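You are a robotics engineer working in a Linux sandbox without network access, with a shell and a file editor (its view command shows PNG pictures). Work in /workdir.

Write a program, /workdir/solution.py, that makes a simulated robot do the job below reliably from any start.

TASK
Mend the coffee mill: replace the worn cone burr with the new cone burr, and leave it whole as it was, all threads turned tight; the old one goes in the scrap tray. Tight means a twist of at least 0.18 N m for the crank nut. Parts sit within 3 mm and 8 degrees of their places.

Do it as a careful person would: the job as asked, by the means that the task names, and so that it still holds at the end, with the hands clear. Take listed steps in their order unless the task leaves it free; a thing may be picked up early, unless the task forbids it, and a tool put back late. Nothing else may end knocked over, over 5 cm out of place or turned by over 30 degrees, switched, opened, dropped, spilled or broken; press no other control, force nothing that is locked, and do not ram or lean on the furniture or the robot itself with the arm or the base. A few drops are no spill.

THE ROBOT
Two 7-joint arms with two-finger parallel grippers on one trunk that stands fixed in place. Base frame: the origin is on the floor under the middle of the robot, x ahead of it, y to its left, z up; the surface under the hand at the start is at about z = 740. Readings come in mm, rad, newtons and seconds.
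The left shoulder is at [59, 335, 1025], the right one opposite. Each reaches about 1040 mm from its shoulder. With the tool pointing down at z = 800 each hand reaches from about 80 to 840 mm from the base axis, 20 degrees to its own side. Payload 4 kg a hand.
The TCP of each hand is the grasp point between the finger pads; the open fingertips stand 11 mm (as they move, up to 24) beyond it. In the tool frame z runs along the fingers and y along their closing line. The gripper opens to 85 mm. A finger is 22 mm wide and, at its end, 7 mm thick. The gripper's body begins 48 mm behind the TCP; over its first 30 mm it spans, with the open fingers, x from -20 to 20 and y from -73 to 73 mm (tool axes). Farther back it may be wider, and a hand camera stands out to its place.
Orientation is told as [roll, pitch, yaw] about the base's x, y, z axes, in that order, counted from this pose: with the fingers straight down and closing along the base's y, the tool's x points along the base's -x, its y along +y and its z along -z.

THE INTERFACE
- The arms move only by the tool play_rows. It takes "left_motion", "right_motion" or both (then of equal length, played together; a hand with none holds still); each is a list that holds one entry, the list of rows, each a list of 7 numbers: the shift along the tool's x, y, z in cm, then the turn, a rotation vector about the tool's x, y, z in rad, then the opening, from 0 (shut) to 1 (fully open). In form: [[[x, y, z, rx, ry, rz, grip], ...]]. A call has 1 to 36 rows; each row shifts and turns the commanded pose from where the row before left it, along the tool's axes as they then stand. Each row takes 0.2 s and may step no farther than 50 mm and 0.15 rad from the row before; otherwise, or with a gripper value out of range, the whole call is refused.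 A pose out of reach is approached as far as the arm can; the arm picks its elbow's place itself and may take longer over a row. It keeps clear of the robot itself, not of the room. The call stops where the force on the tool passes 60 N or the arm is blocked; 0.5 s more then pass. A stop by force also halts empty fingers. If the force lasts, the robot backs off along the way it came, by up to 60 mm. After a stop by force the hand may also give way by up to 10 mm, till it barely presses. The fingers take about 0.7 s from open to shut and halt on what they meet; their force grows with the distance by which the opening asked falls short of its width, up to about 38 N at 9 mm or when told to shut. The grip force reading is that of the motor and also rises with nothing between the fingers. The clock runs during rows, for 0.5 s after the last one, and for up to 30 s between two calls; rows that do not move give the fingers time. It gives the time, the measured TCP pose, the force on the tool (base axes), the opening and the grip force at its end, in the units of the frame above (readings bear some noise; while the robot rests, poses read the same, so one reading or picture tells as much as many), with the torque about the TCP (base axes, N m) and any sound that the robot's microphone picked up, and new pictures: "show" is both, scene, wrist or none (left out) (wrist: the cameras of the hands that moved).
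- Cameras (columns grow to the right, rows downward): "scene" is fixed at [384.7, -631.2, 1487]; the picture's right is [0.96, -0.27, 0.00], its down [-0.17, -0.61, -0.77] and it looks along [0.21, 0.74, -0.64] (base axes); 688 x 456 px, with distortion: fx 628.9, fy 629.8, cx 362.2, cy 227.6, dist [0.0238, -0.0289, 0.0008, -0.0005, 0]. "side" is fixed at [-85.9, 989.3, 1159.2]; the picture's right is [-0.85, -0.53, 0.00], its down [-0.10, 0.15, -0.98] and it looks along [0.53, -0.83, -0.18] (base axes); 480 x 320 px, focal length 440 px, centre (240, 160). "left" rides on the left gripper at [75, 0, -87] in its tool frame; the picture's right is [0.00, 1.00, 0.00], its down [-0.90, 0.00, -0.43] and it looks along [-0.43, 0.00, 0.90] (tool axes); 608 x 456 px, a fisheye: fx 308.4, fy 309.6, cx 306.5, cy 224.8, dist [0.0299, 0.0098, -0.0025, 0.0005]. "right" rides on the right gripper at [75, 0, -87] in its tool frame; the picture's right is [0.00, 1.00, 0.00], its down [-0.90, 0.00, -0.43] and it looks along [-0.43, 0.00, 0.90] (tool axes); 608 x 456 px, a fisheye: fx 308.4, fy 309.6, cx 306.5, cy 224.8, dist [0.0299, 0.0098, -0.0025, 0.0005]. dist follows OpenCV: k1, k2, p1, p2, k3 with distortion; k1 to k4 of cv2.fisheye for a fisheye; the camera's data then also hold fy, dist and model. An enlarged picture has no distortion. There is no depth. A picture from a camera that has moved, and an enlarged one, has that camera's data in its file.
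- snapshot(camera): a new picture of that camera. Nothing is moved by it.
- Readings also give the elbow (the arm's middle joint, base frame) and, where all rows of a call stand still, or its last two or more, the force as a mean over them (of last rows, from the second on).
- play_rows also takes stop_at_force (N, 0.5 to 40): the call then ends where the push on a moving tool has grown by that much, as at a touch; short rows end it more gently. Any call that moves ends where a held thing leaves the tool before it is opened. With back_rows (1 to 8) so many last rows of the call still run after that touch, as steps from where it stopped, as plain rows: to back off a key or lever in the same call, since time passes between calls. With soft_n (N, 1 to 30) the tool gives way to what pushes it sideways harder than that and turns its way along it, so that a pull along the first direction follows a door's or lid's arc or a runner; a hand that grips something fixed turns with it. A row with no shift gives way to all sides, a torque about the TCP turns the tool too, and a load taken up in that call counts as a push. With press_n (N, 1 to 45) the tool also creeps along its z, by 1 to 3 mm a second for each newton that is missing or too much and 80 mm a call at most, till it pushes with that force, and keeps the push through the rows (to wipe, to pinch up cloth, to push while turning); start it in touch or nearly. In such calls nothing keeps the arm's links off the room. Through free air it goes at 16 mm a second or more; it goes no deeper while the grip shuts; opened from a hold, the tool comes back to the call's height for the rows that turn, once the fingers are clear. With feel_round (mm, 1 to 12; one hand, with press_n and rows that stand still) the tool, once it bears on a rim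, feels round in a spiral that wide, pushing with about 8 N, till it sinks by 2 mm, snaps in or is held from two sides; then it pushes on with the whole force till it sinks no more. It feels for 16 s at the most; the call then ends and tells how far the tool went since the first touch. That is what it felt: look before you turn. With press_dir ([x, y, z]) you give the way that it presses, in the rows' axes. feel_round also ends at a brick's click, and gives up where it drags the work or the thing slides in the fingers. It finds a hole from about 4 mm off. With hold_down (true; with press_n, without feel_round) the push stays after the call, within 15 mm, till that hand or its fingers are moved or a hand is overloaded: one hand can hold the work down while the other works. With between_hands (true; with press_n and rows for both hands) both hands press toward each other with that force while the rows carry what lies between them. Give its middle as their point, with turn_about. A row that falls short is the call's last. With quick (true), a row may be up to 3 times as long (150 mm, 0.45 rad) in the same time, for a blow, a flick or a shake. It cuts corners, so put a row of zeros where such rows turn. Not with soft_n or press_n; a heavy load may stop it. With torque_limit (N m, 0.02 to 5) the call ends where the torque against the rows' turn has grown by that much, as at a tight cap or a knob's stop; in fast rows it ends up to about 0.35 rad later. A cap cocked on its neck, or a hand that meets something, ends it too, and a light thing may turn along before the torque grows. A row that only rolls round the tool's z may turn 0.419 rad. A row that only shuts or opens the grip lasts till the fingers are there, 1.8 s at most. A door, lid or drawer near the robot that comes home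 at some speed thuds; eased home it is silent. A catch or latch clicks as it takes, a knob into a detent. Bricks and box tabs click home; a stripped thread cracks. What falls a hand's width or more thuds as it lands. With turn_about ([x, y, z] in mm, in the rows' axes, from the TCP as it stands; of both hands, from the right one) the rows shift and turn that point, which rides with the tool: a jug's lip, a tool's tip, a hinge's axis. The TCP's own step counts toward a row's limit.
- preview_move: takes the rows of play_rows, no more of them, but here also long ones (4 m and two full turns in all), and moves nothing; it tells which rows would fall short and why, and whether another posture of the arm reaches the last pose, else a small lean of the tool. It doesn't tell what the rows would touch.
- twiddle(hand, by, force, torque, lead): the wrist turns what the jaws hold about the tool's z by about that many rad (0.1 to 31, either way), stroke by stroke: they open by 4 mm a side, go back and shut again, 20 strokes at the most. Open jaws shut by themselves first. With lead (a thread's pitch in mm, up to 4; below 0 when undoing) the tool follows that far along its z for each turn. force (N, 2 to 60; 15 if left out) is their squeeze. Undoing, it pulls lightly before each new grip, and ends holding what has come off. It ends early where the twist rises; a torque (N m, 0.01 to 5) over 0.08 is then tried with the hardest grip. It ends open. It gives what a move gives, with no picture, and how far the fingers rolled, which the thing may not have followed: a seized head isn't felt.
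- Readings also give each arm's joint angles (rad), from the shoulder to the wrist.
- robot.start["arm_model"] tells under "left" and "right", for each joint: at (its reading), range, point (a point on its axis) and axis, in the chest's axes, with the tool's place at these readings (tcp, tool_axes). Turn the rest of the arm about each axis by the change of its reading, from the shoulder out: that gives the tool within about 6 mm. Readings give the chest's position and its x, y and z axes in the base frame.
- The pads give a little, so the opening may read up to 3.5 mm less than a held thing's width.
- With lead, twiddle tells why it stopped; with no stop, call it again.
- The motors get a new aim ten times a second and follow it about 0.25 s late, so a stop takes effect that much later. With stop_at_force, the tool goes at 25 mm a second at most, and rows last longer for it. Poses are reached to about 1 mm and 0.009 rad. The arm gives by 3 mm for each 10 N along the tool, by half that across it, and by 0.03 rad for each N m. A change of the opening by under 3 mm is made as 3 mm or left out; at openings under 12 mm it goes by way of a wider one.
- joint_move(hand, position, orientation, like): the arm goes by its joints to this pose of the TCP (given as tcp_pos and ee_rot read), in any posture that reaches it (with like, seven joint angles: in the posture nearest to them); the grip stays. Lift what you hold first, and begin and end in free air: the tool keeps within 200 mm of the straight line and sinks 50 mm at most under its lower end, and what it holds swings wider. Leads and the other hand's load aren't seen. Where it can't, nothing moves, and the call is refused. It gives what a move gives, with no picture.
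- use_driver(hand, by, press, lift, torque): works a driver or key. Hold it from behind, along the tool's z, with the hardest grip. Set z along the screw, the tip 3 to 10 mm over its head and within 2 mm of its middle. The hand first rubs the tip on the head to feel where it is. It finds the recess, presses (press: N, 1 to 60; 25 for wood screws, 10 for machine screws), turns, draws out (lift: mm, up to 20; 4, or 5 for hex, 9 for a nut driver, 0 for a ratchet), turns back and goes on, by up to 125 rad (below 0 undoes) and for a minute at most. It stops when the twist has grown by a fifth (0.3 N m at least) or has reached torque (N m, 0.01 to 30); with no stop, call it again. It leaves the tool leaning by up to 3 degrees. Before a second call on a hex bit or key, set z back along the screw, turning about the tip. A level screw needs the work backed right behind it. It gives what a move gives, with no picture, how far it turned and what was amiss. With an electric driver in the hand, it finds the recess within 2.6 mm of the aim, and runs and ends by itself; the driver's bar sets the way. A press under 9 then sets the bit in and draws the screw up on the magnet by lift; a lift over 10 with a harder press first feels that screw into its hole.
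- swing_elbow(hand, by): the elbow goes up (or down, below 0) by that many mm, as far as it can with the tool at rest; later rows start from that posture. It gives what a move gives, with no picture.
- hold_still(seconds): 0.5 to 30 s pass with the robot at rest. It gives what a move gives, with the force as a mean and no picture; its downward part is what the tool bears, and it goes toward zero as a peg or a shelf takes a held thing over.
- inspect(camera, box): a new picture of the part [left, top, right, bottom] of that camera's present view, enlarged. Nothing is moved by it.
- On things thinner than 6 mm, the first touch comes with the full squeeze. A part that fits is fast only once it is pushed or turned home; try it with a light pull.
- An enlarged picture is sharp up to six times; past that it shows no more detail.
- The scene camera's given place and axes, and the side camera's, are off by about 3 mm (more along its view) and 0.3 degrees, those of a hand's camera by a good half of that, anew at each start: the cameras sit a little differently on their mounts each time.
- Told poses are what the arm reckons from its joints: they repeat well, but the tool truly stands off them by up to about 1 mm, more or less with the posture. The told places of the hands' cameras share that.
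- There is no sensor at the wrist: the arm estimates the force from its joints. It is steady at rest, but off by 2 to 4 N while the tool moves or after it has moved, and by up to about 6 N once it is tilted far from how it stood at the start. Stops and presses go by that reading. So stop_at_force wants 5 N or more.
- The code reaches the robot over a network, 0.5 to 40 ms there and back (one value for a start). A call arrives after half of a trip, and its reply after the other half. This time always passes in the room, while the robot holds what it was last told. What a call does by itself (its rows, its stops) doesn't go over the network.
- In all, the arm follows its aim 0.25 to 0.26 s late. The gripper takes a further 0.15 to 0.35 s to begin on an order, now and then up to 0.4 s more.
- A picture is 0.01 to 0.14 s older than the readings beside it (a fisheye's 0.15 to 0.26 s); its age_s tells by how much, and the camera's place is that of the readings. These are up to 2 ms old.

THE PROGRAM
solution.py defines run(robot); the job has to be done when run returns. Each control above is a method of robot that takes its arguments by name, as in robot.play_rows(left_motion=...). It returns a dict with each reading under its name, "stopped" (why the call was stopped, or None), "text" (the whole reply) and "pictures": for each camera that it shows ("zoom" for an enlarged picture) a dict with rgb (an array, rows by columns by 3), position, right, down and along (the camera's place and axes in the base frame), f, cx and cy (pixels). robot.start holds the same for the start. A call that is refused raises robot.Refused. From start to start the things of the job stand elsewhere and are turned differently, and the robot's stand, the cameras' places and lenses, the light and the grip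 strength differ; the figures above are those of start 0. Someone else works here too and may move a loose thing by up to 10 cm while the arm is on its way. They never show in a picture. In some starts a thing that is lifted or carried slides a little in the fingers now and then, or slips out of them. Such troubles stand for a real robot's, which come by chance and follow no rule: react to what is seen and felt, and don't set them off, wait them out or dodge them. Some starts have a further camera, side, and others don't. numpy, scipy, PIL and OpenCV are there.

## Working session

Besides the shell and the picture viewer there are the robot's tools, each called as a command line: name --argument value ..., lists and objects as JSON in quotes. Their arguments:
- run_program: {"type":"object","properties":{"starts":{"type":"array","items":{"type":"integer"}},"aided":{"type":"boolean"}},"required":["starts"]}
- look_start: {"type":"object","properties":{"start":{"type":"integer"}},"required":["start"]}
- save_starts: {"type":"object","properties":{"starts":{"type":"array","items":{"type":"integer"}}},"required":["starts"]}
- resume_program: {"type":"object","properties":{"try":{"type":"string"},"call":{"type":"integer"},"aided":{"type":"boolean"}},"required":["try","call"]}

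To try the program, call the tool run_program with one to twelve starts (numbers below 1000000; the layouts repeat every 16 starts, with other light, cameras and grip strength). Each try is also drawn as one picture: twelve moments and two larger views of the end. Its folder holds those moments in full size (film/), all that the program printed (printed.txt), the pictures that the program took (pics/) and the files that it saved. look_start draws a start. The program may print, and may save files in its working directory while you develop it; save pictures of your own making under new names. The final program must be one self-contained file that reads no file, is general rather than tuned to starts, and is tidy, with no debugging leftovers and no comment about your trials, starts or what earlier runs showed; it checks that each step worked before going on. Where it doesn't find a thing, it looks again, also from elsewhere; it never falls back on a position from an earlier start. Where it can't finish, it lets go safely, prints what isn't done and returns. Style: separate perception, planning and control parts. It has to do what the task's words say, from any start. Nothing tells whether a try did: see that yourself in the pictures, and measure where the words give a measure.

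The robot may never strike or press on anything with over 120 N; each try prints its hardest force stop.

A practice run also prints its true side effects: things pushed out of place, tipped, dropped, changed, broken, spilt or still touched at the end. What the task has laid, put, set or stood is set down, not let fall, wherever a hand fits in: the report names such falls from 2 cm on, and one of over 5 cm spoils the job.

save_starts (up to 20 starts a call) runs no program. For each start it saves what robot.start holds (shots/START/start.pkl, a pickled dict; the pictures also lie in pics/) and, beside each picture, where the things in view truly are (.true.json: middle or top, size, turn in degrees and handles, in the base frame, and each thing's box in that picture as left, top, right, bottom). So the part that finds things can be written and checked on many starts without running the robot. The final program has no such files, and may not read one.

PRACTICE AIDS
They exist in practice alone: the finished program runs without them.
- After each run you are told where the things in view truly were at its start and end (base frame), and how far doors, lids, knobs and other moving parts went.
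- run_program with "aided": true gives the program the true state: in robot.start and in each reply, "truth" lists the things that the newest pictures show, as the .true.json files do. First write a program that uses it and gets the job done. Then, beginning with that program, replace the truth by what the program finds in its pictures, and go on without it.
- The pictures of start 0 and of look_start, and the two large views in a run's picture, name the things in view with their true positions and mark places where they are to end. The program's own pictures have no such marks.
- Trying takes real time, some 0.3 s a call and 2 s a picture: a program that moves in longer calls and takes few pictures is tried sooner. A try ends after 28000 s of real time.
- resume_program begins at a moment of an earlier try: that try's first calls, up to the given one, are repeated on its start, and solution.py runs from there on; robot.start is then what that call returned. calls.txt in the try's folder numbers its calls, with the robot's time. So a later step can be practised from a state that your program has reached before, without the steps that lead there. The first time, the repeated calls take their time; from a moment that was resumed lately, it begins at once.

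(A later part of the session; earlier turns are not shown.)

run_program --starts '[65,66,67,68,69,70,71,72,73,74]' --aided false

```text
start 65: the program ran to its end; ended at 1180 s after 408 calls; force stops 0; side effects: none; picture: runs/058_start65/film.png
truly, at the start (base frame, mm): coffee mill middle [678.0, -29.0, 822.0], turned -145.0 degrees; cone burr middle [514.0, -56.0, 760.0], turned 49.0 degrees; ring burr middle [678.0, -29.0, 820.0], turned -145.0 degrees; mill hopper middle [678.0, -29.0, 855.0], turned -145.0 degrees; mill crank middle [644.0, -54.0, 903.0], turned -145.0 degrees; crank nut middle [678.0, -29.0, 903.0], turned -145.0 degrees; worn cone burr middle [678.0, -29.0, 826.0], turned -145.0 degrees; scrap tray top [516.0, 54.0, 744.0], turned -90.0 degrees; piston seal middle [531.0, -221.0, 744.0], turned -90.0 degrees; valve needle middle [611.0, 231.0, 798.0], turned -90.0 degrees; piston seal middle [531.0, -306.0, 744.0], turned -90.0 degrees; upper post middle [611.0, 278.0, 811.0], turned -90.0 degrees; tower shelf middle [421.0, 324.0, 760.0], turned -90.0 degrees; dome nut middle [341.0, 284.0, 749.0], turned -90.0 degrees; upper post middle [611.0, 324.0, 811.0], turned -90.0 degrees; tower shelf middle [511.0, 324.0, 760.0], turned -90.0 degrees
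truly, at the end (base frame, mm): coffee mill middle [678.0, -29.0, 822.0], turned -145.0 degrees; cone burr middle [679.0, -29.0, 826.0], turned 47.0 degrees; ring burr middle [679.0, -29.0, 820.0], turned -133.0 degrees; mill hopper middle [679.0, -30.0, 855.0], turned -144.0 degrees; mill crank middle [644.0, -54.0, 903.0], turned -145.0 degrees; crank nut middle [678.0, -29.0, 903.0], turned -173.0 degrees; worn cone burr middle [517.0, 54.0, 764.0], turned -120.0 degrees; scrap tray top [516.0, 54.0, 744.0], turned -90.0 degrees; scrap tray middle [516.0, 54.0, 750.0], turned -90.0 degrees; valve needle middle [611.0, 231.0, 798.0], turned -90.0 degrees; lower post middle [611.0, 416.0, 818.0], turned -90.0 degrees; tower base middle [536.0, 584.0, 761.0], turned -90.0 degrees; piston seal middle [531.0, -221.0, 744.0], turned -90.0 degrees; lower post middle [611.0, 370.0, 818.0], turned -90.0 degrees; upper post middle [611.0, 278.0, 811.0], turned -90.0 degrees; tower shelf middle [421.0, 324.0, 760.0], turned -90.0 degrees
Setback with the crank nut: the crank nut is not between the fingers.
Setback with the crank nut: a part slipped out of the fingers.
The mill is mended.

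start 66: the program ran to its end; ended at 1127 s after 366 calls; force stops 0; side effects: none; picture: runs/058_start66/film.png
truly, at the start (base frame, mm): coffee mill middle [641.0, 40.0, 822.0], turned -69.0 degrees; cone burr middle [500.0, -150.0, 760.0], turned 129.0 degrees; ring burr middle [641.0, 40.0, 820.0], turned -69.0 degrees; mill hopper middle [641.0, 40.0, 855.0], turned -69.0 degrees; mill crank middle [656.0, 0.0, 903.0], turned -69.0 degrees; crank nut middle [641.0, 40.0, 903.0], turned -69.0 degrees; worn cone burr middle [641.0, 40.0, 826.0], turned -69.0 degrees; scrap tray top [485.0, -6.0, 744.0], turned 98.0 degrees; piston seal middle [531.0, -221.0, 744.0], turned -90.0 degrees; scrap tray middle [485.0, -6.0, 750.0], turned 98.0 degrees; piston seal middle [531.0, -306.0, 744.0], turned -90.0 degrees; valve needle middle [611.0, 231.0, 798.0], turned -90.0 degrees; spacer ring middle [621.0, -221.0, 744.0], turned -90.0 degrees; upper post middle [611.0, 278.0, 811.0], turned -90.0 degrees; tower shelf middle [421.0, 324.0, 760.0], turned -90.0 degrees; upper post middle [611.0, 324.0, 811.0], turned -90.0 degrees
truly, at the end (base frame, mm): coffee mill middle [641.0, 40.0, 822.0], turned -69.0 degrees; cone burr middle [641.0, 39.0, 826.0], turned 150.0 degrees; ring burr middle [642.0, 40.0, 820.0], turned -69.0 degrees; mill hopper middle [641.0, 40.0, 855.0], turned -69.0 degrees; mill crank middle [656.0, 1.0, 903.0], turned -70.0 degrees; crank nut middle [641.0, 40.0, 903.0], turned -99.0 degrees; worn cone burr middle [485.0, -6.0, 764.0], turned -80.0 degrees; scrap tray top [485.0, -6.0, 744.0], turned 98.0 degrees; scrap tray middle [485.0, -6.0, 750.0], turned 98.0 degrees; valve needle middle [611.0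, 231.0, 798.0], turned -90.0 degrees; piston seal middle [531.0, -221.0, 744.0], turned -90.0 degrees; spare group head middle [606.0, -486.0, 819.0], turned -90.0 degrees; upper post middle [611.0, 278.0, 811.0], turned -90.0 degrees; spacer ring middle [621.0, -221.0, 744.0], turned -90.0 degrees; piston middle [716.0, -221.0, 804.0], turned -90.0 degrees; upper post middle [611.0, 324.0, 811.0], turned -90.0 degrees
Setback with the crank: the crank has shifted in the fingers.
The mill is mended.

start 67: the program ran to its end; ended at 1076 s after 337 calls; force stops 0; side effects: none; picture: runs/058_start67/film.png
truly, at the start (base frame, mm): coffee mill middle [674.0, 25.0, 822.0], turned -48.0 degrees; cone burr middle [606.0, 173.0, 760.0], turned 102.0 degrees; ring burr middle [674.0, 25.0, 820.0], turned -48.0 degrees; mill hopper middle [674.0, 25.0, 855.0], turned -48.0 degrees; mill crank middle [702.0, -6.0, 903.0], turned -48.0 degrees; crank nut middle [674.0, 25.0, 903.0], turned -48.0 degrees; worn cone burr middle [674.0, 25.0, 826.0], turned -48.0 degrees; scrap tray top [441.0, 35.0, 744.0], turned -90.0 degrees; valve needle middle [611.0, 331.0, 798.0], turned -90.0 degrees; scrap tray middle [441.0, 35.0, 750.0], turned -90.0 degrees; upper post middle [611.0, 378.0, 811.0], turned -90.0 degrees; dome nut middle [341.0, 384.0, 749.0], turned -90.0 degrees; tower shelf middle [421.0, 424.0, 760.0], turned -90.0 degrees; tower shelf middle [511.0, 424.0, 760.0], turned -90.0 degrees; upper post middle [611.0, 424.0, 811.0], turned -90.0 degrees; shelf rest middle [466.0, 424.0, 747.0], turned -90.0 degrees
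truly, at the end (base frame, mm): coffee mill middle [674.0, 25.0, 822.0], turned -48.0 degrees; cone burr middle [674.0, 25.0, 826.0], turned 84.0 degrees; ring burr middle [674.0, 24.0, 820.0], turned -46.0 degrees; mill hopper middle [674.0, 25.0, 855.0], turned -46.0 degrees; mill crank middle [702.0, -6.0, 903.0], turned -48.0 degrees; crank nut middle [674.0, 25.0, 903.0], turned -66.0 degrees; worn cone burr middle [444.0, 38.0, 764.0], turned -36.0 degrees; scrap tray top [441.0, 35.0, 744.0], turned -90.0 degrees; scrap tray middle [441.0, 35.0, 750.0], turned -90.0 degrees; piston seal middle [531.0, -121.0, 744.0], turned -90.0 degrees; spacer ring middle [621.0, -121.0, 744.0], turned -90.0 degrees; piston seal middle [531.0, -206.0, 744.0], turned -90.0 degrees; piston middle [716.0, -121.0, 804.0], turned -90.0 degrees; piston collar middle [621.0, -206.0, 748.0], turned -90.0 degrees; spare group head middle [606.0, -386.0, 819.0], turned -90.0 degrees; cylinder liner middle [716.0, -211.0, 772.0], turned -90.0 degrees
The mill is mended.

start 68: the program ran to its end; ended at 1094 s after 356 calls; force stops 0; side effects: none; picture: runs/058_start68/film.png
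truly, at the start (base frame, mm): coffee mill middle [658.0, -39.0, 822.0], turned -102.0 degrees; cone burr middle [467.0, -61.0, 760.0], turned -69.0 degrees; ring burr middle [658.0, -39.0, 820.0], turned -102.0 degrees; mill hopper middle [658.0, -39.0, 855.0], turned -102.0 degrees; mill crank middle [650.0, -80.0, 903.0], turned -102.0 degrees; crank nut middle [658.0, -39.0, 903.0], turned -102.0 degrees; worn cone burr middle [658.0, -39.0, 826.0], turned -102.0 degrees; scrap tray top [497.0, 48.0, 744.0], turned 1.0 degrees; scrap tray middle [497.0, 48.0, 750.0], turned 1.0 degrees; valve needle middle [611.0, 281.0, 798.0], turned -90.0 degrees; upper post middle [611.0, 328.0, 811.0], turned -90.0 degrees; dome nut middle [341.0, 334.0, 749.0], turned -90.0 degrees; tower shelf middle [421.0, 374.0, 760.0], turned -90.0 degrees; upper post middle [611.0, 374.0, 811.0], turned -90.0 degrees; tower shelf middle [511.0, 374.0, 760.0], turned -90.0 degrees; piston seal middle [531.0, -256.0, 744.0], turned -90.0 degrees
truly, at the end (base frame, mm): coffee mill middle [658.0, -39.0, 822.0], turned -102.0 degrees; cone burr middle [659.0, -39.0, 826.0], turned -60.0 degrees; ring burr middle [658.0, -39.0, 820.0], turned -2.0 degrees; mill hopper middle [658.0, -39.0, 855.0], turned -101.0 degrees; mill crank middle [650.0, -80.0, 903.0], turned -103.0 degrees; crank nut middle [658.0, -39.0, 903.0], turned 49.0 degrees; worn cone burr middle [500.0, 48.0, 764.0], turned -87.0 degrees; scrap tray top [497.0, 48.0, 744.0], turned 1.0 degrees; scrap tray middle [497.0, 48.0, 750.0], turned 1.0 degrees; piston seal middle [531.0, -171.0, 744.0], turned -90.0 degrees; lower post middle [611.0, 466.0, 818.0], turned -90.0 degrees; lower post middle [611.0, 420.0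, 818.0], turned -90.0 degrees; spacer ring middle [621.0, -171.0, 744.0], turned -90.0 degrees; tower shelf middle [421.0, 374.0, 760.0], turned -90.0 degrees; dome nut middle [341.0, 414.0, 749.0], turned -90.0 degrees; upper post middle [611.0, 374.0, 811.0], turned -90.0 degrees
Setback with the ring burr: the ring burr is not between the fingers.
The mill is mended.

start 69: the program ran to its end; ended at 1072 s after 342 calls; force stops 0; side effects: none; picture: runs/058_start69/film.png
truly, at the start (base frame, mm): coffee mill middle [669.0, 15.0, 822.0], turned -52.0 degrees; cone burr middle [520.0, -127.0, 760.0], turned 49.0 degrees; ring burr middle [669.0, 15.0, 820.0], turned -52.0 degrees; mill hopper middle [669.0, 15.0, 855.0], turned -52.0 degrees; mill crank middle [695.0, -18.0, 903.0], turned -52.0 degrees; crank nut middle [669.0, 15.0, 903.0], turned -52.0 degrees; worn cone burr middle [669.0, 15.0, 826.0], turned -52.0 degrees; scrap tray top [496.0, -8.0, 744.0], turned 1.0 degrees; valve needle middle [611.0, 231.0, 798.0], turned -90.0 degrees; upper post middle [611.0, 278.0, 811.0], turned -90.0 degrees; tower shelf middle [421.0, 324.0, 760.0], turned -90.0 degrees; upper post middle [611.0, 324.0, 811.0], turned -90.0 degrees; scrap tray middle [496.0, -8.0, 750.0], turned 1.0 degrees; dome nut middle [341.0, 284.0, 749.0], turned -90.0 degrees; tower shelf middle [511.0, 324.0, 760.0], turned -90.0 degrees; shelf rest middle [466.0, 324.0, 747.0], turned -90.0 degrees
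truly, at the end (base frame, mm): coffee mill middle [669.0, 15.0, 822.0], turned -52.0 degrees; cone burr middle [669.0, 15.0, 826.0], turned 67.0 degrees; ring burr middle [669.0, 15.0, 820.0], turned -46.0 degrees; mill hopper middle [669.0, 15.0, 855.0], turned -52.0 degrees; mill crank middle [694.0, -18.0, 903.0], turned -53.0 degrees; crank nut middle [669.0, 15.0, 903.0], turned -69.0 degrees; worn cone burr middle [498.0, -8.0, 764.0], turned -62.0 degrees; scrap tray top [496.0, -8.0, 744.0], turned 0.0 degrees; scrap tray middle [496.0, -8.0, 750.0], turned 0.0 degrees; valve needle middle [611.0, 231.0, 798.0], turned -90.0 degrees; piston seal middle [531.0, -221.0, 744.0], turned -90.0 degrees; spare group head middle [606.0, -486.0, 819.0], turned -90.0 degrees; upper post middle [611.0, 278.0, 811.0], turned -90.0 degrees; spacer ring middle [621.0, -221.0, 744.0], turned -90.0 degrees; piston middle [716.0, -221.0, 804.0], turned -90.0 degrees; upper post middle [611.0, 324.0, 811.0], turned -90.0 degrees
The mill is mended.

start 70: the program ran to its end; ended at 1104 s after 344 calls; force stops 0; side effects: none; picture: runs/058_start70/film.png
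truly, at the start (base frame, mm): coffee mill middle [676.0, 18.0, 822.0], turned -86.0 degrees; cone burr middle [444.0, -35.0, 760.0], turned -92.0 degrees; ring burr middle [676.0, 18.0, 820.0], turned -86.0 degrees; mill hopper middle [676.0, 18.0, 855.0], turned -86.0 degrees; mill crank middle [679.0, -24.0, 903.0], turned -86.0 degrees; crank nut middle [676.0, 18.0, 903.0], turned -86.0 degrees; worn cone burr middle [676.0, 18.0, 826.0], turned -86.0 degrees; scrap tray top [516.0, 54.0, 744.0], turned -90.0 degrees; valve needle middle [611.0, 231.0, 798.0], turned -90.0 degrees; upper post middle [611.0, 278.0, 811.0], turned -90.0 degrees; upper post middle [611.0, 324.0, 811.0], turned -90.0 degrees; lower post middle [611.0, 370.0, 818.0], turned -90.0 degrees; tower shelf middle [511.0, 324.0, 760.0], turned -90.0 degrees; tower shelf middle [421.0, 324.0, 760.0], turned -90.0 degrees; lower post middle [611.0, 416.0, 818.0], turned -90.0 degrees; shelf rest middle [466.0, 324.0, 747.0], turned -90.0 degrees
truly, at the end (base frame, mm): coffee mill middle [676.0, 18.0, 822.0], turned -86.0 degrees; cone burr middle [676.0, 17.0, 826.0], turned -76.0 degrees; ring burr middle [676.0, 18.0, 820.0], turned -72.0 degrees; mill hopper middle [676.0, 17.0, 855.0], turned -86.0 degrees; mill crank middle [679.0, -24.0, 903.0], turned -86.0 degrees; crank nut middle [676.0, 18.0, 903.0], turned -103.0 degrees; worn cone burr middle [518.0, 54.0, 764.0], turned -92.0 degrees; scrap tray top [516.0, 54.0, 744.0], turned -90.0 degrees; scrap tray middle [516.0, 54.0, 750.0], turned -90.0 degrees; valve needle middle [611.0, 231.0, 798.0], turned -90.0 degrees; piston seal middle [531.0, -221.0, 744.0], turned -90.0 degrees; spare group head middle [606.0,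 -486.0, 819.0], turned -90.0 degrees; upper post middle [611.0, 278.0, 811.0], turned -90.0 degrees; spacer ring middle [621.0, -221.0, 744.0], turned -90.0 degrees; piston middle [716.0, -221.0, 804.0], turned -90.0 degrees; upper post middle [611.0, 324.0, 811.0], turned -90.0 degrees
The mill is mended.

start 71: the program ran to its end; ended at 1047 s after 350 calls; force stops 0; side effects: none; picture: runs/058_start71/film.png
truly, at the start (base frame, mm): coffee mill middle [657.0, -6.0, 822.0], turned -82.0 degrees; cone burr middle [480.0, -37.0, 760.0], turned -96.0 degrees; ring burr middle [657.0, -6.0, 820.0], turned -82.0 degrees; mill hopper middle [657.0, -6.0, 855.0], turned -82.0 degrees; mill crank middle [663.0, -48.0, 903.0], turned -82.0 degrees; crank nut middle [657.0, -6.0, 903.0], turned -82.0 degrees; worn cone burr middle [657.0, -6.0, 826.0], turned -82.0 degrees; scrap tray top [516.0, 104.0, 744.0], turned -90.0 degrees; valve needle middle [611.0, 281.0, 798.0], turned -90.0 degrees; upper post middle [611.0, 328.0, 811.0], turned -90.0 degrees; upper post middle [611.0, 374.0, 811.0], turned -90.0 degrees; lower post middle [611.0, 420.0, 818.0], turned -90.0 degrees; tower shelf middle [511.0, 374.0, 760.0], turned -90.0 degrees; tower shelf middle [421.0, 374.0, 760.0], turned -90.0 degrees; shelf rest middle [466.0, 374.0, 747.0], turned -90.0 degrees; lower post middle [611.0, 466.0, 818.0], turned -90.0 degrees
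truly, at the end (base frame, mm): coffee mill middle [657.0, -6.0, 822.0], turned -82.0 degrees; cone burr middle [658.0, -6.0, 826.0], turned -130.0 degrees; ring burr middle [658.0, -6.0, 820.0], turned -81.0 degrees; mill hopper middle [658.0, -6.0, 855.0], turned -82.0 degrees; mill crank middle [663.0, -47.0, 903.0], turned -83.0 degrees; crank nut middle [657.0, -6.0, 903.0], turned -102.0 degrees; worn cone burr middle [519.0, 104.0, 764.0], turned -69.0 degrees; scrap tray top [516.0, 104.0, 744.0], turned -90.0 degrees; scrap tray middle [516.0, 104.0, 750.0], turned -90.0 degrees; piston seal middle [531.0, -171.0, 744.0], turned -90.0 degrees; lower post middle [611.0, 466.0, 818.0], turned -90.0 degrees; lower post middle [611.0, 420.0, 818.0], turned -90.0 degrees; spacer ring middle [621.0, -171.0, 744.0], turned -90.0 degrees; tower shelf middle [421.0, 374.0, 760.0], turned -90.0 degrees; dome nut middle [341.0, 414.0, 749.0], turned -90.0 degrees; upper post middle [611.0, 374.0, 811.0], turned -90.0 degrees
Setback with the new cone burr: the new cone burr is not where it was.
The mill is mended.

start 72: the program ran to its end; ended at 1048 s after 326 calls; force stops 0; side effects: none; picture: runs/058_start72/film.png
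truly, at the start (base frame, mm): coffee mill middle [652.0, 83.0, 822.0], turned -94.0 degrees; cone burr middle [446.0, -40.0, 760.0], turned -13.0 degrees; ring burr middle [652.0, 83.0, 820.0], turned -94.0 degrees; mill hopper middle [652.0, 83.0, 855.0], turned -94.0 degrees; mill crank middle [648.0, 41.0, 903.0], turned -94.0 degrees; crank nut middle [652.0, 83.0, 903.0], turned -94.0 degrees; worn cone burr middle [652.0, 83.0, 826.0], turned -94.0 degrees; scrap tray top [516.0, 104.0, 744.0], turned -90.0 degrees; valve needle middle [611.0, 281.0, 798.0], turned -90.0 degrees; piston seal middle [531.0, -171.0, 744.0], turned -90.0 degrees; piston seal middle [531.0, -256.0, 744.0], turned -90.0 degrees; upper post middle [611.0, 328.0, 811.0], turned -90.0 degrees; scrap tray middle [516.0, 104.0, 750.0], turned -90.0 degrees; tower shelf middle [421.0, 374.0, 760.0], turned -90.0 degrees; dome nut middle [341.0, 334.0, 749.0], turned -90.0 degrees; upper post middle [611.0, 374.0, 811.0], turned -90.0 degrees
truly, at the end (base frame, mm): coffee mill middle [652.0, 83.0, 822.0], turned -94.0 degrees; cone burr middle [652.0, 83.0, 826.0], turned 0.0 degrees; ring burr middle [652.0, 84.0, 820.0], turned -96.0 degrees; mill hopper middle [652.0, 83.0, 855.0], turned -96.0 degrees; mill crank middle [649.0, 42.0, 903.0], turned -94.0 degrees; crank nut middle [652.0, 83.0, 903.0], turned -121.0 degrees; worn cone burr middle [516.0, 102.0, 764.0], turned -96.0 degrees; scrap tray top [516.0, 104.0, 744.0], turned -90.0 degrees; scrap tray middle [516.0, 104.0, 750.0], turned -90.0 degrees; piston seal middle [531.0, -171.0, 744.0], turned -90.0 degrees; spacer ring middle [621.0, -171.0, 744.0], turned -90.0 degrees; valve needle middle [611.0, 281.0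, 798.0], turned -90.0 degrees; spare group head middle [606.0, -436.0, 819.0], turned -90.0 degrees; piston middle [716.0, -171.0, 804.0], turned -90.0 degrees; piston seal middle [531.0, -256.0, 744.0], turned -90.0 degrees; piston collar middle [621.0, -256.0, 748.0], turned -90.0 degrees
The mill is mended.

start 73: the program ran to its end; ended at 1170 s after 365 calls; force stops 0; side effects: none; picture: runs/058_start73/film.png
truly, at the start (base frame, mm): coffee mill middle [686.0, 19.0, 822.0], turned -91.0 degrees; cone burr middle [481.0, 177.0, 760.0], turned 88.0 degrees; ring burr middle [686.0, 19.0, 820.0], turned -91.0 degrees; mill hopper middle [686.0, 19.0, 855.0], turned -91.0 degrees; mill crank middle [685.0, -23.0, 903.0], turned -91.0 degrees; crank nut middle [686.0, 19.0, 903.0], turned -91.0 degrees; worn cone burr middle [686.0, 19.0, 826.0], turned -91.0 degrees; scrap tray top [554.0, 90.0, 744.0], turned 95.0 degrees; piston seal middle [531.0, -206.0, 744.0], turned -90.0 degrees; piston seal middle [531.0, -121.0, 744.0], turned -90.0 degrees; valve needle middle [611.0, 331.0, 798.0], turned -90.0 degrees; dome nut middle [341.0, 384.0, 749.0], turned -90.0 degrees; upper post middle [611.0, 378.0, 811.0], turned -90.0 degrees; tower shelf middle [421.0, 424.0, 760.0], turned -90.0 degrees; piston collar middle [621.0, -206.0, 748.0], turned -90.0 degrees; spacer ring middle [621.0, -121.0, 744.0], turned -90.0 degrees
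truly, at the end (base frame, mm): coffee mill middle [685.0, 19.0, 822.0], turned -91.0 degrees; cone burr middle [685.0, 19.0, 826.0], turned 41.0 degrees; ring burr middle [686.0, 18.0, 820.0], turned -92.0 degrees; mill hopper middle [685.0, 19.0, 855.0], turned -91.0 degrees; mill crank middle [685.0, -23.0, 903.0], turned -92.0 degrees; crank nut middle [685.0, 19.0, 903.0], turned 41.0 degrees; worn cone burr middle [553.0, 89.0, 764.0], turned -93.0 degrees; scrap tray top [554.0, 90.0, 744.0], turned 95.0 degrees; scrap tray middle [554.0, 90.0, 750.0], turned 95.0 degrees; piston seal middle [531.0, -121.0, 744.0], turned -90.0 degrees; spacer ring middle [621.0, -121.0, 744.0], turned -90.0 degrees; piston seal middle [531.0, -206.0, 744.0], turned -90.0 degrees; piston middle [716.0, -121.0, 804.0], turned -90.0 degrees; piston collar middle [621.0, -206.0, 748.0], turned -90.0 degrees; spare group head middle [606.0, -386.0, 819.0], turned -90.0 degrees; cylinder liner middle [716.0, -211.0, 772.0], turned -90.0 degrees
Setback with the hopper: a part slipped out of the fingers.
The mill is mended.

start 74: the program ran to its end; ended at 1092 s after 338 calls; force stops 0; side effects: none; picture: runs/058_start74/film.png
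truly, at the start (base frame, mm): coffee mill middle [656.0, 93.0, 822.0], turned -81.0 degrees; cone burr middle [473.0, -7.0, 760.0], turned -89.0 degrees; ring burr middle [656.0, 93.0, 820.0], turned -81.0 degrees; mill hopper middle [656.0, 93.0, 855.0], turned -81.0 degrees; mill crank middle [663.0, 52.0, 903.0], turned -81.0 degrees; crank nut middle [656.0, 93.0, 903.0], turned -81.0 degrees; worn cone burr middle [656.0, 93.0, 826.0], turned -81.0 degrees; scrap tray top [516.0, 104.0, 744.0], turned -90.0 degrees; valve needle middle [611.0, 281.0, 798.0], turned -90.0 degrees; upper post middle [611.0, 328.0, 811.0], turned -90.0 degrees; upper post middle [611.0, 374.0, 811.0], turned -90.0 degrees; lower post middle [611.0, 420.0, 818.0], turned -90.0 degrees; tower shelf middle [511.0, 374.0, 760.0], turned -90.0 degrees; tower shelf middle [421.0, 374.0, 760.0], turned -90.0 degrees; shelf rest middle [466.0, 374.0, 747.0], turned -90.0 degrees; peg board middle [611.0, 374.0, 757.0], turned -90.0 degrees
truly, at the end (base frame, mm): coffee mill middle [656.0, 93.0, 822.0], turned -81.0 degrees; cone burr middle [657.0, 93.0, 826.0], turned -72.0 degrees; ring burr middle [657.0, 93.0, 820.0], turned -83.0 degrees; mill hopper middle [657.0, 94.0, 855.0], turned -81.0 degrees; mill crank middle [663.0, 52.0, 903.0], turned -82.0 degrees; crank nut middle [656.0, 93.0, 903.0], turned -102.0 degrees; worn cone burr middle [517.0, 103.0, 764.0], turned -94.0 degrees; scrap tray top [516.0, 104.0, 744.0], turned -90.0 degrees; scrap tray middle [516.0, 104.0, 750.0], turned -90.0 degrees; piston seal middle [531.0, -171.0, 744.0], turned -90.0 degrees; spacer ring middle [621.0, -171.0, 744.0], turned -90.0 degrees; valve needle middle [611.0, 281.0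, 798.0], turned -90.0 degrees; spare group head middle [606.0, -436.0, 819.0], turned -90.0 degrees; piston middle [716.0, -171.0, 804.0], turned -90.0 degrees; piston seal middle [531.0, -256.0, 744.0], turned -90.0 degrees; piston collar middle [621.0, -256.0, 748.0], turned -90.0 degrees
The mill is mended.
```

```bash
cd /workdir && ls runs/058_start68 && for s in 65 66 67 68 69 70 71 72 73 74; do echo == $s; grep -n twiddle runs/058_start$s/calls.txt | tail -8 | cut -c1-220; done
```

```text
calls.txt
film
film.png
pics
printed.txt
solution.py
== 65
354:354 942.9 s twiddle
356:356 977.7 s twiddle
358:358 1011.5 s twiddle
360:360 1045.9 s twiddle
362:362 1059.0 s twiddle
364:364 1072.7 s twiddle
396:396 1148.1 s twiddle
398:398 1162.0 s twiddle
== 66
313:313 862.9 s twiddle
315:315 897.0 s twiddle
317:317 931.1 s twiddle
319:319 965.4 s twiddle
321:321 1007.0 s twiddle
323:323 1019.9 s twiddle
354:354 1092.7 s twiddle
356:356 1108.3 s twiddle
== 67
284:284 811.3 s twiddle
286:286 845.9 s twiddle
288:288 879.8 s twiddle
290:290 914.1 s twiddle
292:292 955.2 s twiddle
294:294 968.4 s twiddle
325:325 1041.8 s twiddle
327:327 1056.9 s twiddle
== 68
307:307 850.5 s twiddle
309:309 885.5 s twiddle
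311:311 919.7 s twiddle
313:313 953.7 s twiddle
315:315 995.0 s twiddle
317:317 1008.3 s twiddle
344:344 1060.8 s twiddle
346:346 1075.5 s twiddle
== 69
289:289 807.9 s twiddle
291:291 841.7 s twiddle
293:293 875.9 s twiddle
295:295 909.6 s twiddle
297:297 950.8 s twiddle
299:299 964.0 s twiddle
330:330 1037.2 s twiddle
332:332 1052.7 s twiddle
== 70
290:290 868.0 s twiddle
292:292 902.0 s twiddle
294:294 935.8 s twiddle
296:296 969.3 s twiddle
298:298 982.3 s twiddle
300:300 995.4 s twiddle
332:332 1072.2 s twiddle
334:334 1086.3 s twiddle
== 71
300:300 802.4 s twiddle
302:302 836.3 s twiddle
304:304 870.8 s twiddle
306:306 904.8 s twiddle
308:308 946.1 s twiddle
310:310 959.1 s twiddle
337:337 1010.6 s twiddle
339:339 1025.7 s twiddle
== 72
278:278 810.0 s twiddle
280:280 843.6 s twiddle
282:282 877.4 s twiddle
284:284 911.4 s twiddle
286:286 952.7 s twiddle
288:288 966.0 s twiddle
314:314 1015.0 s twiddle
316:316 1029.8 s twiddle
== 73
311:311 902.2 s twiddle
313:313 936.6 s twiddle
315:315 971.0 s twiddle
317:317 1005.2 s twiddle
319:319 1046.6 s twiddle
321:321 1059.5 s twiddle
353:353 1137.5 s twiddle
355:355 1151.8 s twiddle
== 74
284:284 853.7 s twiddle
286:286 888.0 s twiddle
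288:288 922.3 s twiddle
290:290 956.6 s twiddle
292:292 969.9 s twiddle
294:294 983.0 s twiddle
326:326 1059.5 s twiddle
328:328 1073.7 s twiddle
```

View /workdir/runs/058_start68/film.png

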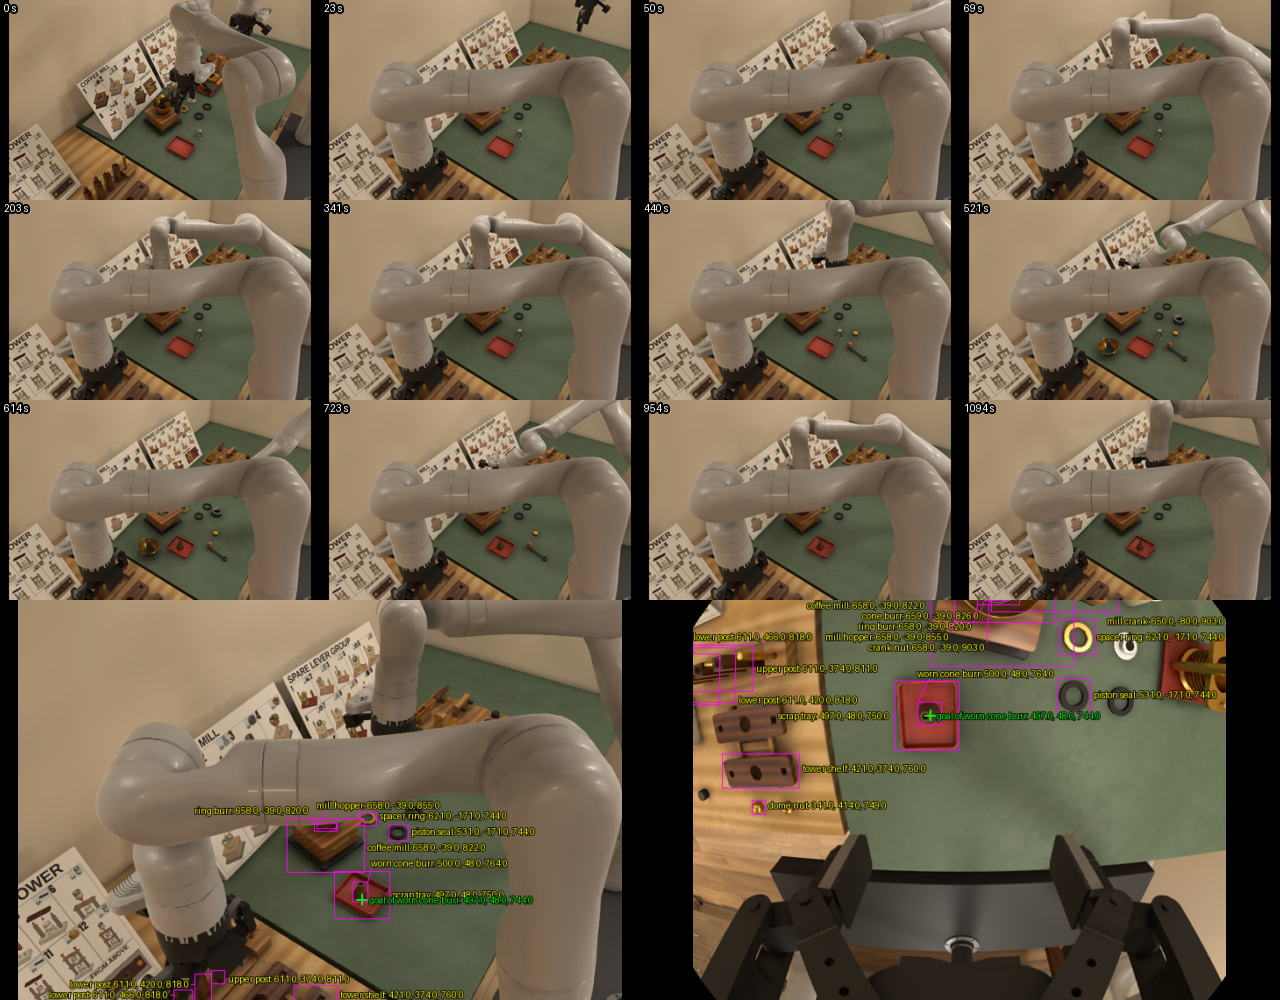

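View /workdir/runs/058_start73/film.png

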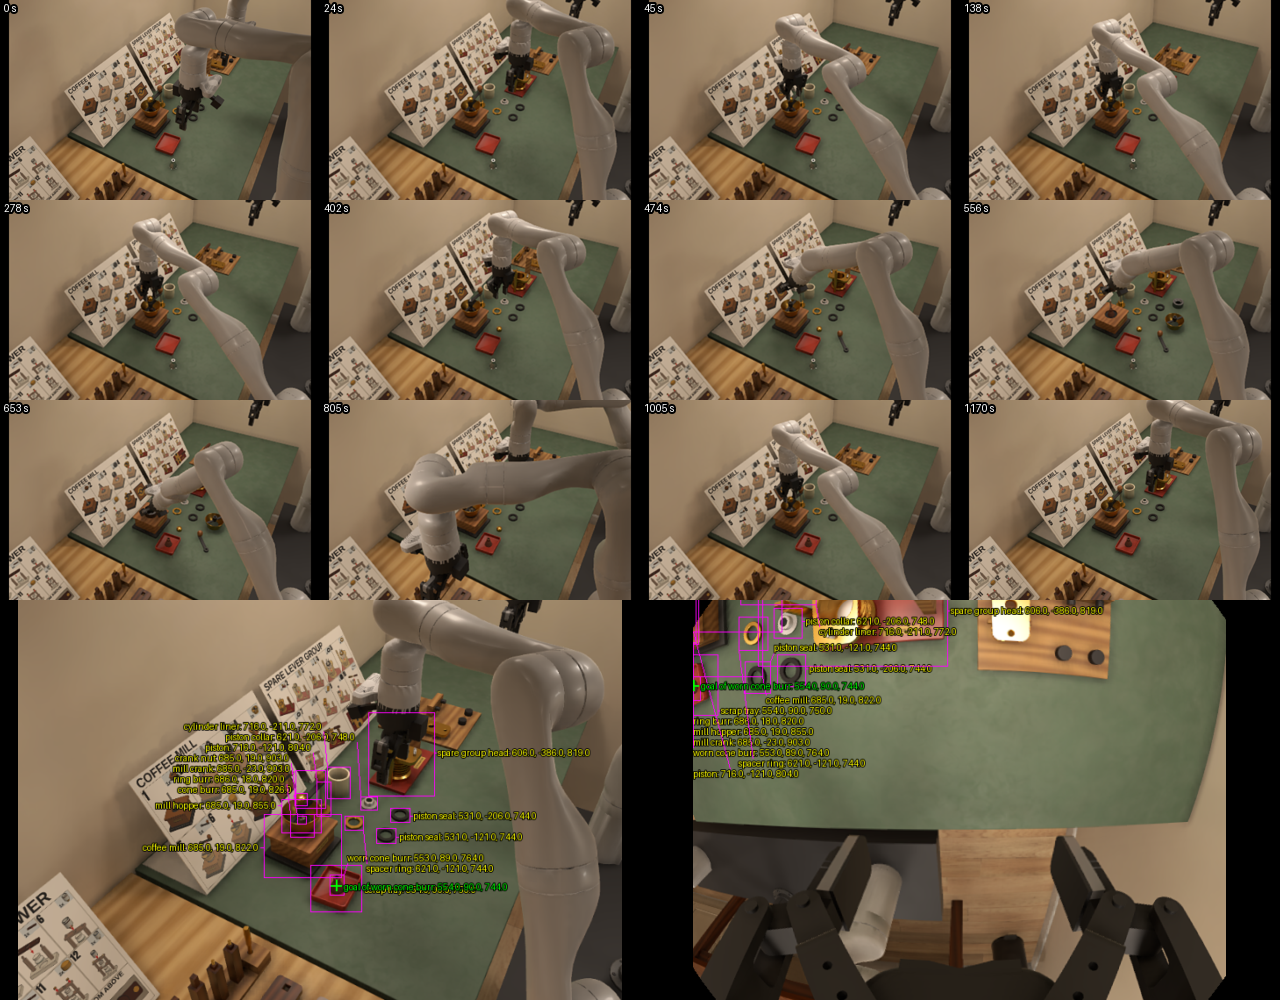

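```bash
cd /workdir && cmp solution.py old/final_058.py && cat > dev/x12.py <<'E'
import numpy as np
def run(robot):
    s = robot.start
    side = min(("left", "right"), key=lambda h: s[f"{h}_tcp_pos"][2])
    print(side, s["stopped"], s.get("fingers rolled"), s[f"{side}_tcp_pos"])
    print([l for l in s["text"].splitlines() if not l.startswith(("left", "right", "chest", "t:"))][:4])
    def play(rz, n=1):
        r = robot.play_rows(**{f"{side}_motion": [[[0, 0, 0, 0, 0, rz, 0.0]] + [[0, 0, 0, 0, 0, 0, 0.0]] * n]})
        return r[f"{side}_wrist_torque"][2], r[f"{side}_ee_rot"][2]
    play(0.0, 0)
    t0, y0 = play(0.0, 3)
    out = []
    for k in range(24):
        t, y = play(-0.008, 2)
        out.append(f"{y - y0:.3f}:{t - t0:.2f}")
    print("undoing, yaw:twist", " ".join(out))
E
cp dev/x12.py solution.py; tail -4 runs/058_start68/calls.txt
```

```text
353 1087.0 s play_rows
354 1087.0 s inspect
355 1091.6 s play_rows
356 1094.5 s play_rows
```

resume_program --try "runs/058_start68" --call 346

```text
start 68: the program ran to its end; ended at 1105 s after 26 calls; force stops 0; side effects: cm nut is still touched; picture: runs/059_start68/film.png
truly, at the start (base frame, mm): coffee mill middle [658.0, -39.0, 822.0], turned -102.0 degrees; cone burr middle [467.0, -61.0, 760.0], turned -69.0 degrees; ring burr middle [658.0, -39.0, 820.0], turned -102.0 degrees; mill hopper middle [658.0, -39.0, 855.0], turned -102.0 degrees; mill crank middle [650.0, -80.0, 903.0], turned -102.0 degrees; crank nut middle [658.0, -39.0, 903.0], turned -102.0 degrees; worn cone burr middle [658.0, -39.0, 826.0], turned -102.0 degrees; scrap tray top [497.0, 48.0, 744.0], turned 1.0 degrees; scrap tray middle [497.0, 48.0, 750.0], turned 1.0 degrees; valve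 needle middle [611.0, 281.0, 798.0], turned -90.0 degrees; upper post middle [611.0, 328.0, 811.0], turned -90.0 degrees; dome nut middle [341.0, 334.0, 749.0], turned -90.0 degrees; tower shelf middle [421.0, 374.0, 760.0], turned -90.0 degrees; upper post middle [611.0, 374.0, 811.0], turned -90.0 degrees; tower shelf middle [511.0, 374.0, 760.0], turned -90.0 degrees; piston seal middle [531.0, -256.0, 744.0], turned -90.0 degrees
truly, at the end (base frame, mm): coffee mill middle [658.0, -39.0, 822.0], turned -102.0 degrees; cone burr middle [659.0, -39.0, 826.0], turned -60.0 degrees; ring burr middle [658.0, -39.0, 820.0], turned -2.0 degrees; mill hopper middle [658.0, -39.0, 855.0], turned -101.0 degrees; mill crank middle [651.0, -80.0, 903.0], turned -100.0 degrees; crank nut middle [658.0, -39.0, 903.0], turned 59.0 degrees; worn cone burr middle [500.0, 48.0, 764.0], turned -87.0 degrees; scrap tray top [497.0, 48.0, 744.0], turned 1.0 degrees; piston middle [716.0, -171.0, 804.0], turned -90.0 degrees; spacer ring middle [621.0, -171.0, 744.0], turned -90.0 degrees; mill leaflet middle [883.0, -18.0, 873.0], turned -86.0 degrees; scrap tray middle [497.0, 48.0, 750.0], turned 1.0 degrees; piston seal middle [531.0, -171.0, 744.0], turned -90.0 degrees; cylinder liner middle [716.0, -261.0, 772.0], turned -90.0 degrees; piston collar middle [621.0, -256.0, 748.0], turned -90.0 degrees; piston seal middle [531.0, -256.0, 744.0], turned -90.0 degrees
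right the twist at the wrist rose to the torque asked for 0.279 [659.2, -38.7, 921.0]
['fingers rolled: 0.279', 'strokes: 2', 'stopped: the twist at the wrist rose to the torque asked for']
undoing, yaw:twist 0.005:-0.14 0.011:-0.01 0.016:-0.19 0.030:-0.19 0.035:-0.13 0.040:-0.09 0.053:-0.16 0.058:-0.06 0.065:-0.07 0.077:-0.03 0.082:0.06 0.095:-0.05 0.100:0.01 0.105:0.10 0.119:-0.11 0.124:0.00 0.131:-0.11 0.136:-0.07 0.150:0.10 0.155:0.05 0.162:-0.08 0.169:0.05 0.185:0.07 0.191:0.05
```

resume_program --try "runs/058_start73" --call 355

```text
start 73: the program ran to its end; ended at 1182 s after 26 calls; force stops 0; side effects: cm nut is still touched; picture: runs/060_start73/film.png
truly, at the start (base frame, mm): coffee mill middle [686.0, 19.0, 822.0], turned -91.0 degrees; cone burr middle [481.0, 177.0, 760.0], turned 88.0 degrees; ring burr middle [686.0, 19.0, 820.0], turned -91.0 degrees; mill hopper middle [686.0, 19.0, 855.0], turned -91.0 degrees; mill crank middle [685.0, -23.0, 903.0], turned -91.0 degrees; crank nut middle [686.0, 19.0, 903.0], turned -91.0 degrees; worn cone burr middle [686.0, 19.0, 826.0], turned -91.0 degrees; scrap tray top [554.0, 90.0, 744.0], turned 95.0 degrees; piston seal middle [531.0, -206.0, 744.0], turned -90.0 degrees; piston seal middle [531.0, -121.0, 744.0], turned -90.0 degrees; valve needle middle [611.0, 331.0, 798.0], turned -90.0 degrees; dome nut middle [341.0, 384.0, 749.0], turned -90.0 degrees; upper post middle [611.0, 378.0, 811.0], turned -90.0 degrees; tower shelf middle [421.0, 424.0, 760.0], turned -90.0 degrees; piston collar middle [621.0, -206.0, 748.0], turned -90.0 degrees; spacer ring middle [621.0, -121.0, 744.0], turned -90.0 degrees
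truly, at the end (base frame, mm): coffee mill middle [685.0, 19.0, 822.0], turned -91.0 degrees; cone burr middle [685.0, 19.0, 826.0], turned 41.0 degrees; ring burr middle [686.0, 18.0, 820.0], turned -91.0 degrees; mill hopper middle [685.0, 19.0, 855.0], turned -90.0 degrees; mill crank middle [686.0, -23.0, 903.0], turned -89.0 degrees; crank nut middle [685.0, 19.0, 903.0], turned 51.0 degrees; worn cone burr middle [553.0, 89.0, 764.0], turned -93.0 degrees; scrap tray top [554.0, 90.0, 744.0], turned 95.0 degrees; piston middle [716.0, -121.0, 804.0], turned -90.0 degrees; mill leaflet middle [892.0, 34.0, 873.0], turned -90.0 degrees; scrap tray middle [554.0, 90.0, 750.0], turned 95.0 degrees; spacer ring middle [621.0, -121.0, 744.0], turned -90.0 degrees; piston seal middle [531.0, -121.0, 744.0], turned -90.0 degrees; cylinder liner middle [716.0, -211.0, 772.0], turned -90.0 degrees; piston collar middle [621.0, -206.0, 748.0], turned -90.0 degrees; piston seal middle [531.0, -206.0, 744.0], turned -90.0 degrees
left the twist at the wrist rose to the torque asked for 0.035 [685.4, 18.9, 920.7]
['fingers rolled: 0.035', 'strokes: 2', 'stopped: the twist at the wrist rose to the torque asked for']
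undoing, yaw:twist 0.005:-0.05 0.011:-0.12 0.017:-0.20 0.030:-0.21 0.035:-0.13 0.042:-0.16 0.054:-0.09 0.059:0.02 0.066:-0.08 0.080:-0.05 0.085:0.00 0.091:-0.02 0.103:-0.05 0.110:-0.09 0.115:0.01 0.122:-0.15 0.136:-0.05 0.141:-0.07 0.148:-0.07 0.154:-0.12 0.169:0.05 0.175:-0.02 0.179:-0.06 0.187:-0.10
```

resume_program --try "runs/058_start67" --call 327

```text
start 67: the program ran to its end; ended at 1086 s after 26 calls; force stops 0; side effects: cm nut is still touched; picture: runs/061_start67/film.png
truly, at the start (base frame, mm): coffee mill middle [674.0, 25.0, 822.0], turned -48.0 degrees; cone burr middle [606.0, 173.0, 760.0], turned 102.0 degrees; ring burr middle [674.0, 25.0, 820.0], turned -48.0 degrees; mill hopper middle [674.0, 25.0, 855.0], turned -48.0 degrees; mill crank middle [702.0, -6.0, 903.0], turned -48.0 degrees; crank nut middle [674.0, 25.0, 903.0], turned -48.0 degrees; worn cone burr middle [674.0, 25.0, 826.0], turned -48.0 degrees; scrap tray top [441.0, 35.0, 744.0], turned -90.0 degrees; valve needle middle [611.0, 331.0, 798.0], turned -90.0 degrees; scrap tray middle [441.0, 35.0, 750.0], turned -90.0 degrees; upper post middle [611.0, 378.0, 811.0], turned -90.0 degrees; dome nut middle [341.0, 384.0, 749.0], turned -90.0 degrees; tower shelf middle [421.0, 424.0, 760.0], turned -90.0 degrees; tower shelf middle [511.0, 424.0, 760.0], turned -90.0 degrees; upper post middle [611.0, 424.0, 811.0], turned -90.0 degrees; shelf rest middle [466.0, 424.0, 747.0], turned -90.0 degrees
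truly, at the end (base frame, mm): coffee mill middle [674.0, 25.0, 822.0], turned -48.0 degrees; cone burr middle [674.0, 25.0, 826.0], turned 84.0 degrees; ring burr middle [674.0, 24.0, 820.0], turned -46.0 degrees; mill hopper middle [674.0, 25.0, 855.0], turned -46.0 degrees; mill crank middle [704.0, -5.0, 903.0], turned -46.0 degrees; crank nut middle [674.0, 25.0, 903.0], turned -58.0 degrees; worn cone burr middle [444.0, 38.0, 764.0], turned -36.0 degrees; scrap tray top [441.0, 35.0, 744.0], turned -90.0 degrees; piston middle [716.0, -121.0, 804.0], turned -90.0 degrees; mill leaflet middle [890.0, 26.0, 873.0], turned -89.0 degrees; spacer ring middle [621.0, -121.0, 744.0], turned -90.0 degrees; piston seal middle [531.0, -121.0, 744.0], turned -90.0 degrees; cylinder liner middle [716.0, -211.0, 772.0], turned -90.0 degrees; scrap tray middle [441.0, 35.0, 750.0], turned -90.0 degrees; piston collar middle [621.0, -206.0, 748.0], turned -90.0 degrees; piston seal middle [531.0, -206.0, 744.0], turned -90.0 degrees
left the twist at the wrist rose to the torque asked for 0.384 [674.2, 23.6, 920.4]
['fingers rolled: 0.384', 'strokes: 2', 'stopped: the twist at the wrist rose to the torque asked for']
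undoing, yaw:twist 0.006:-0.13 0.011:-0.17 0.018:-0.22 0.031:-0.12 0.036:-0.15 0.043:-0.13 0.055:-0.26 0.060:-0.09 0.071:-0.19 0.076:-0.11 0.083:-0.23 0.093:-0.23 0.099:-0.13 0.111:-0.24 0.116:-0.14 0.123:-0.21 0.135:-0.18 0.140:-0.18 0.147:-0.17 0.159:-0.15 0.165:-0.17 0.172:-0.19 0.184:-0.18 0.189:-0.19
```

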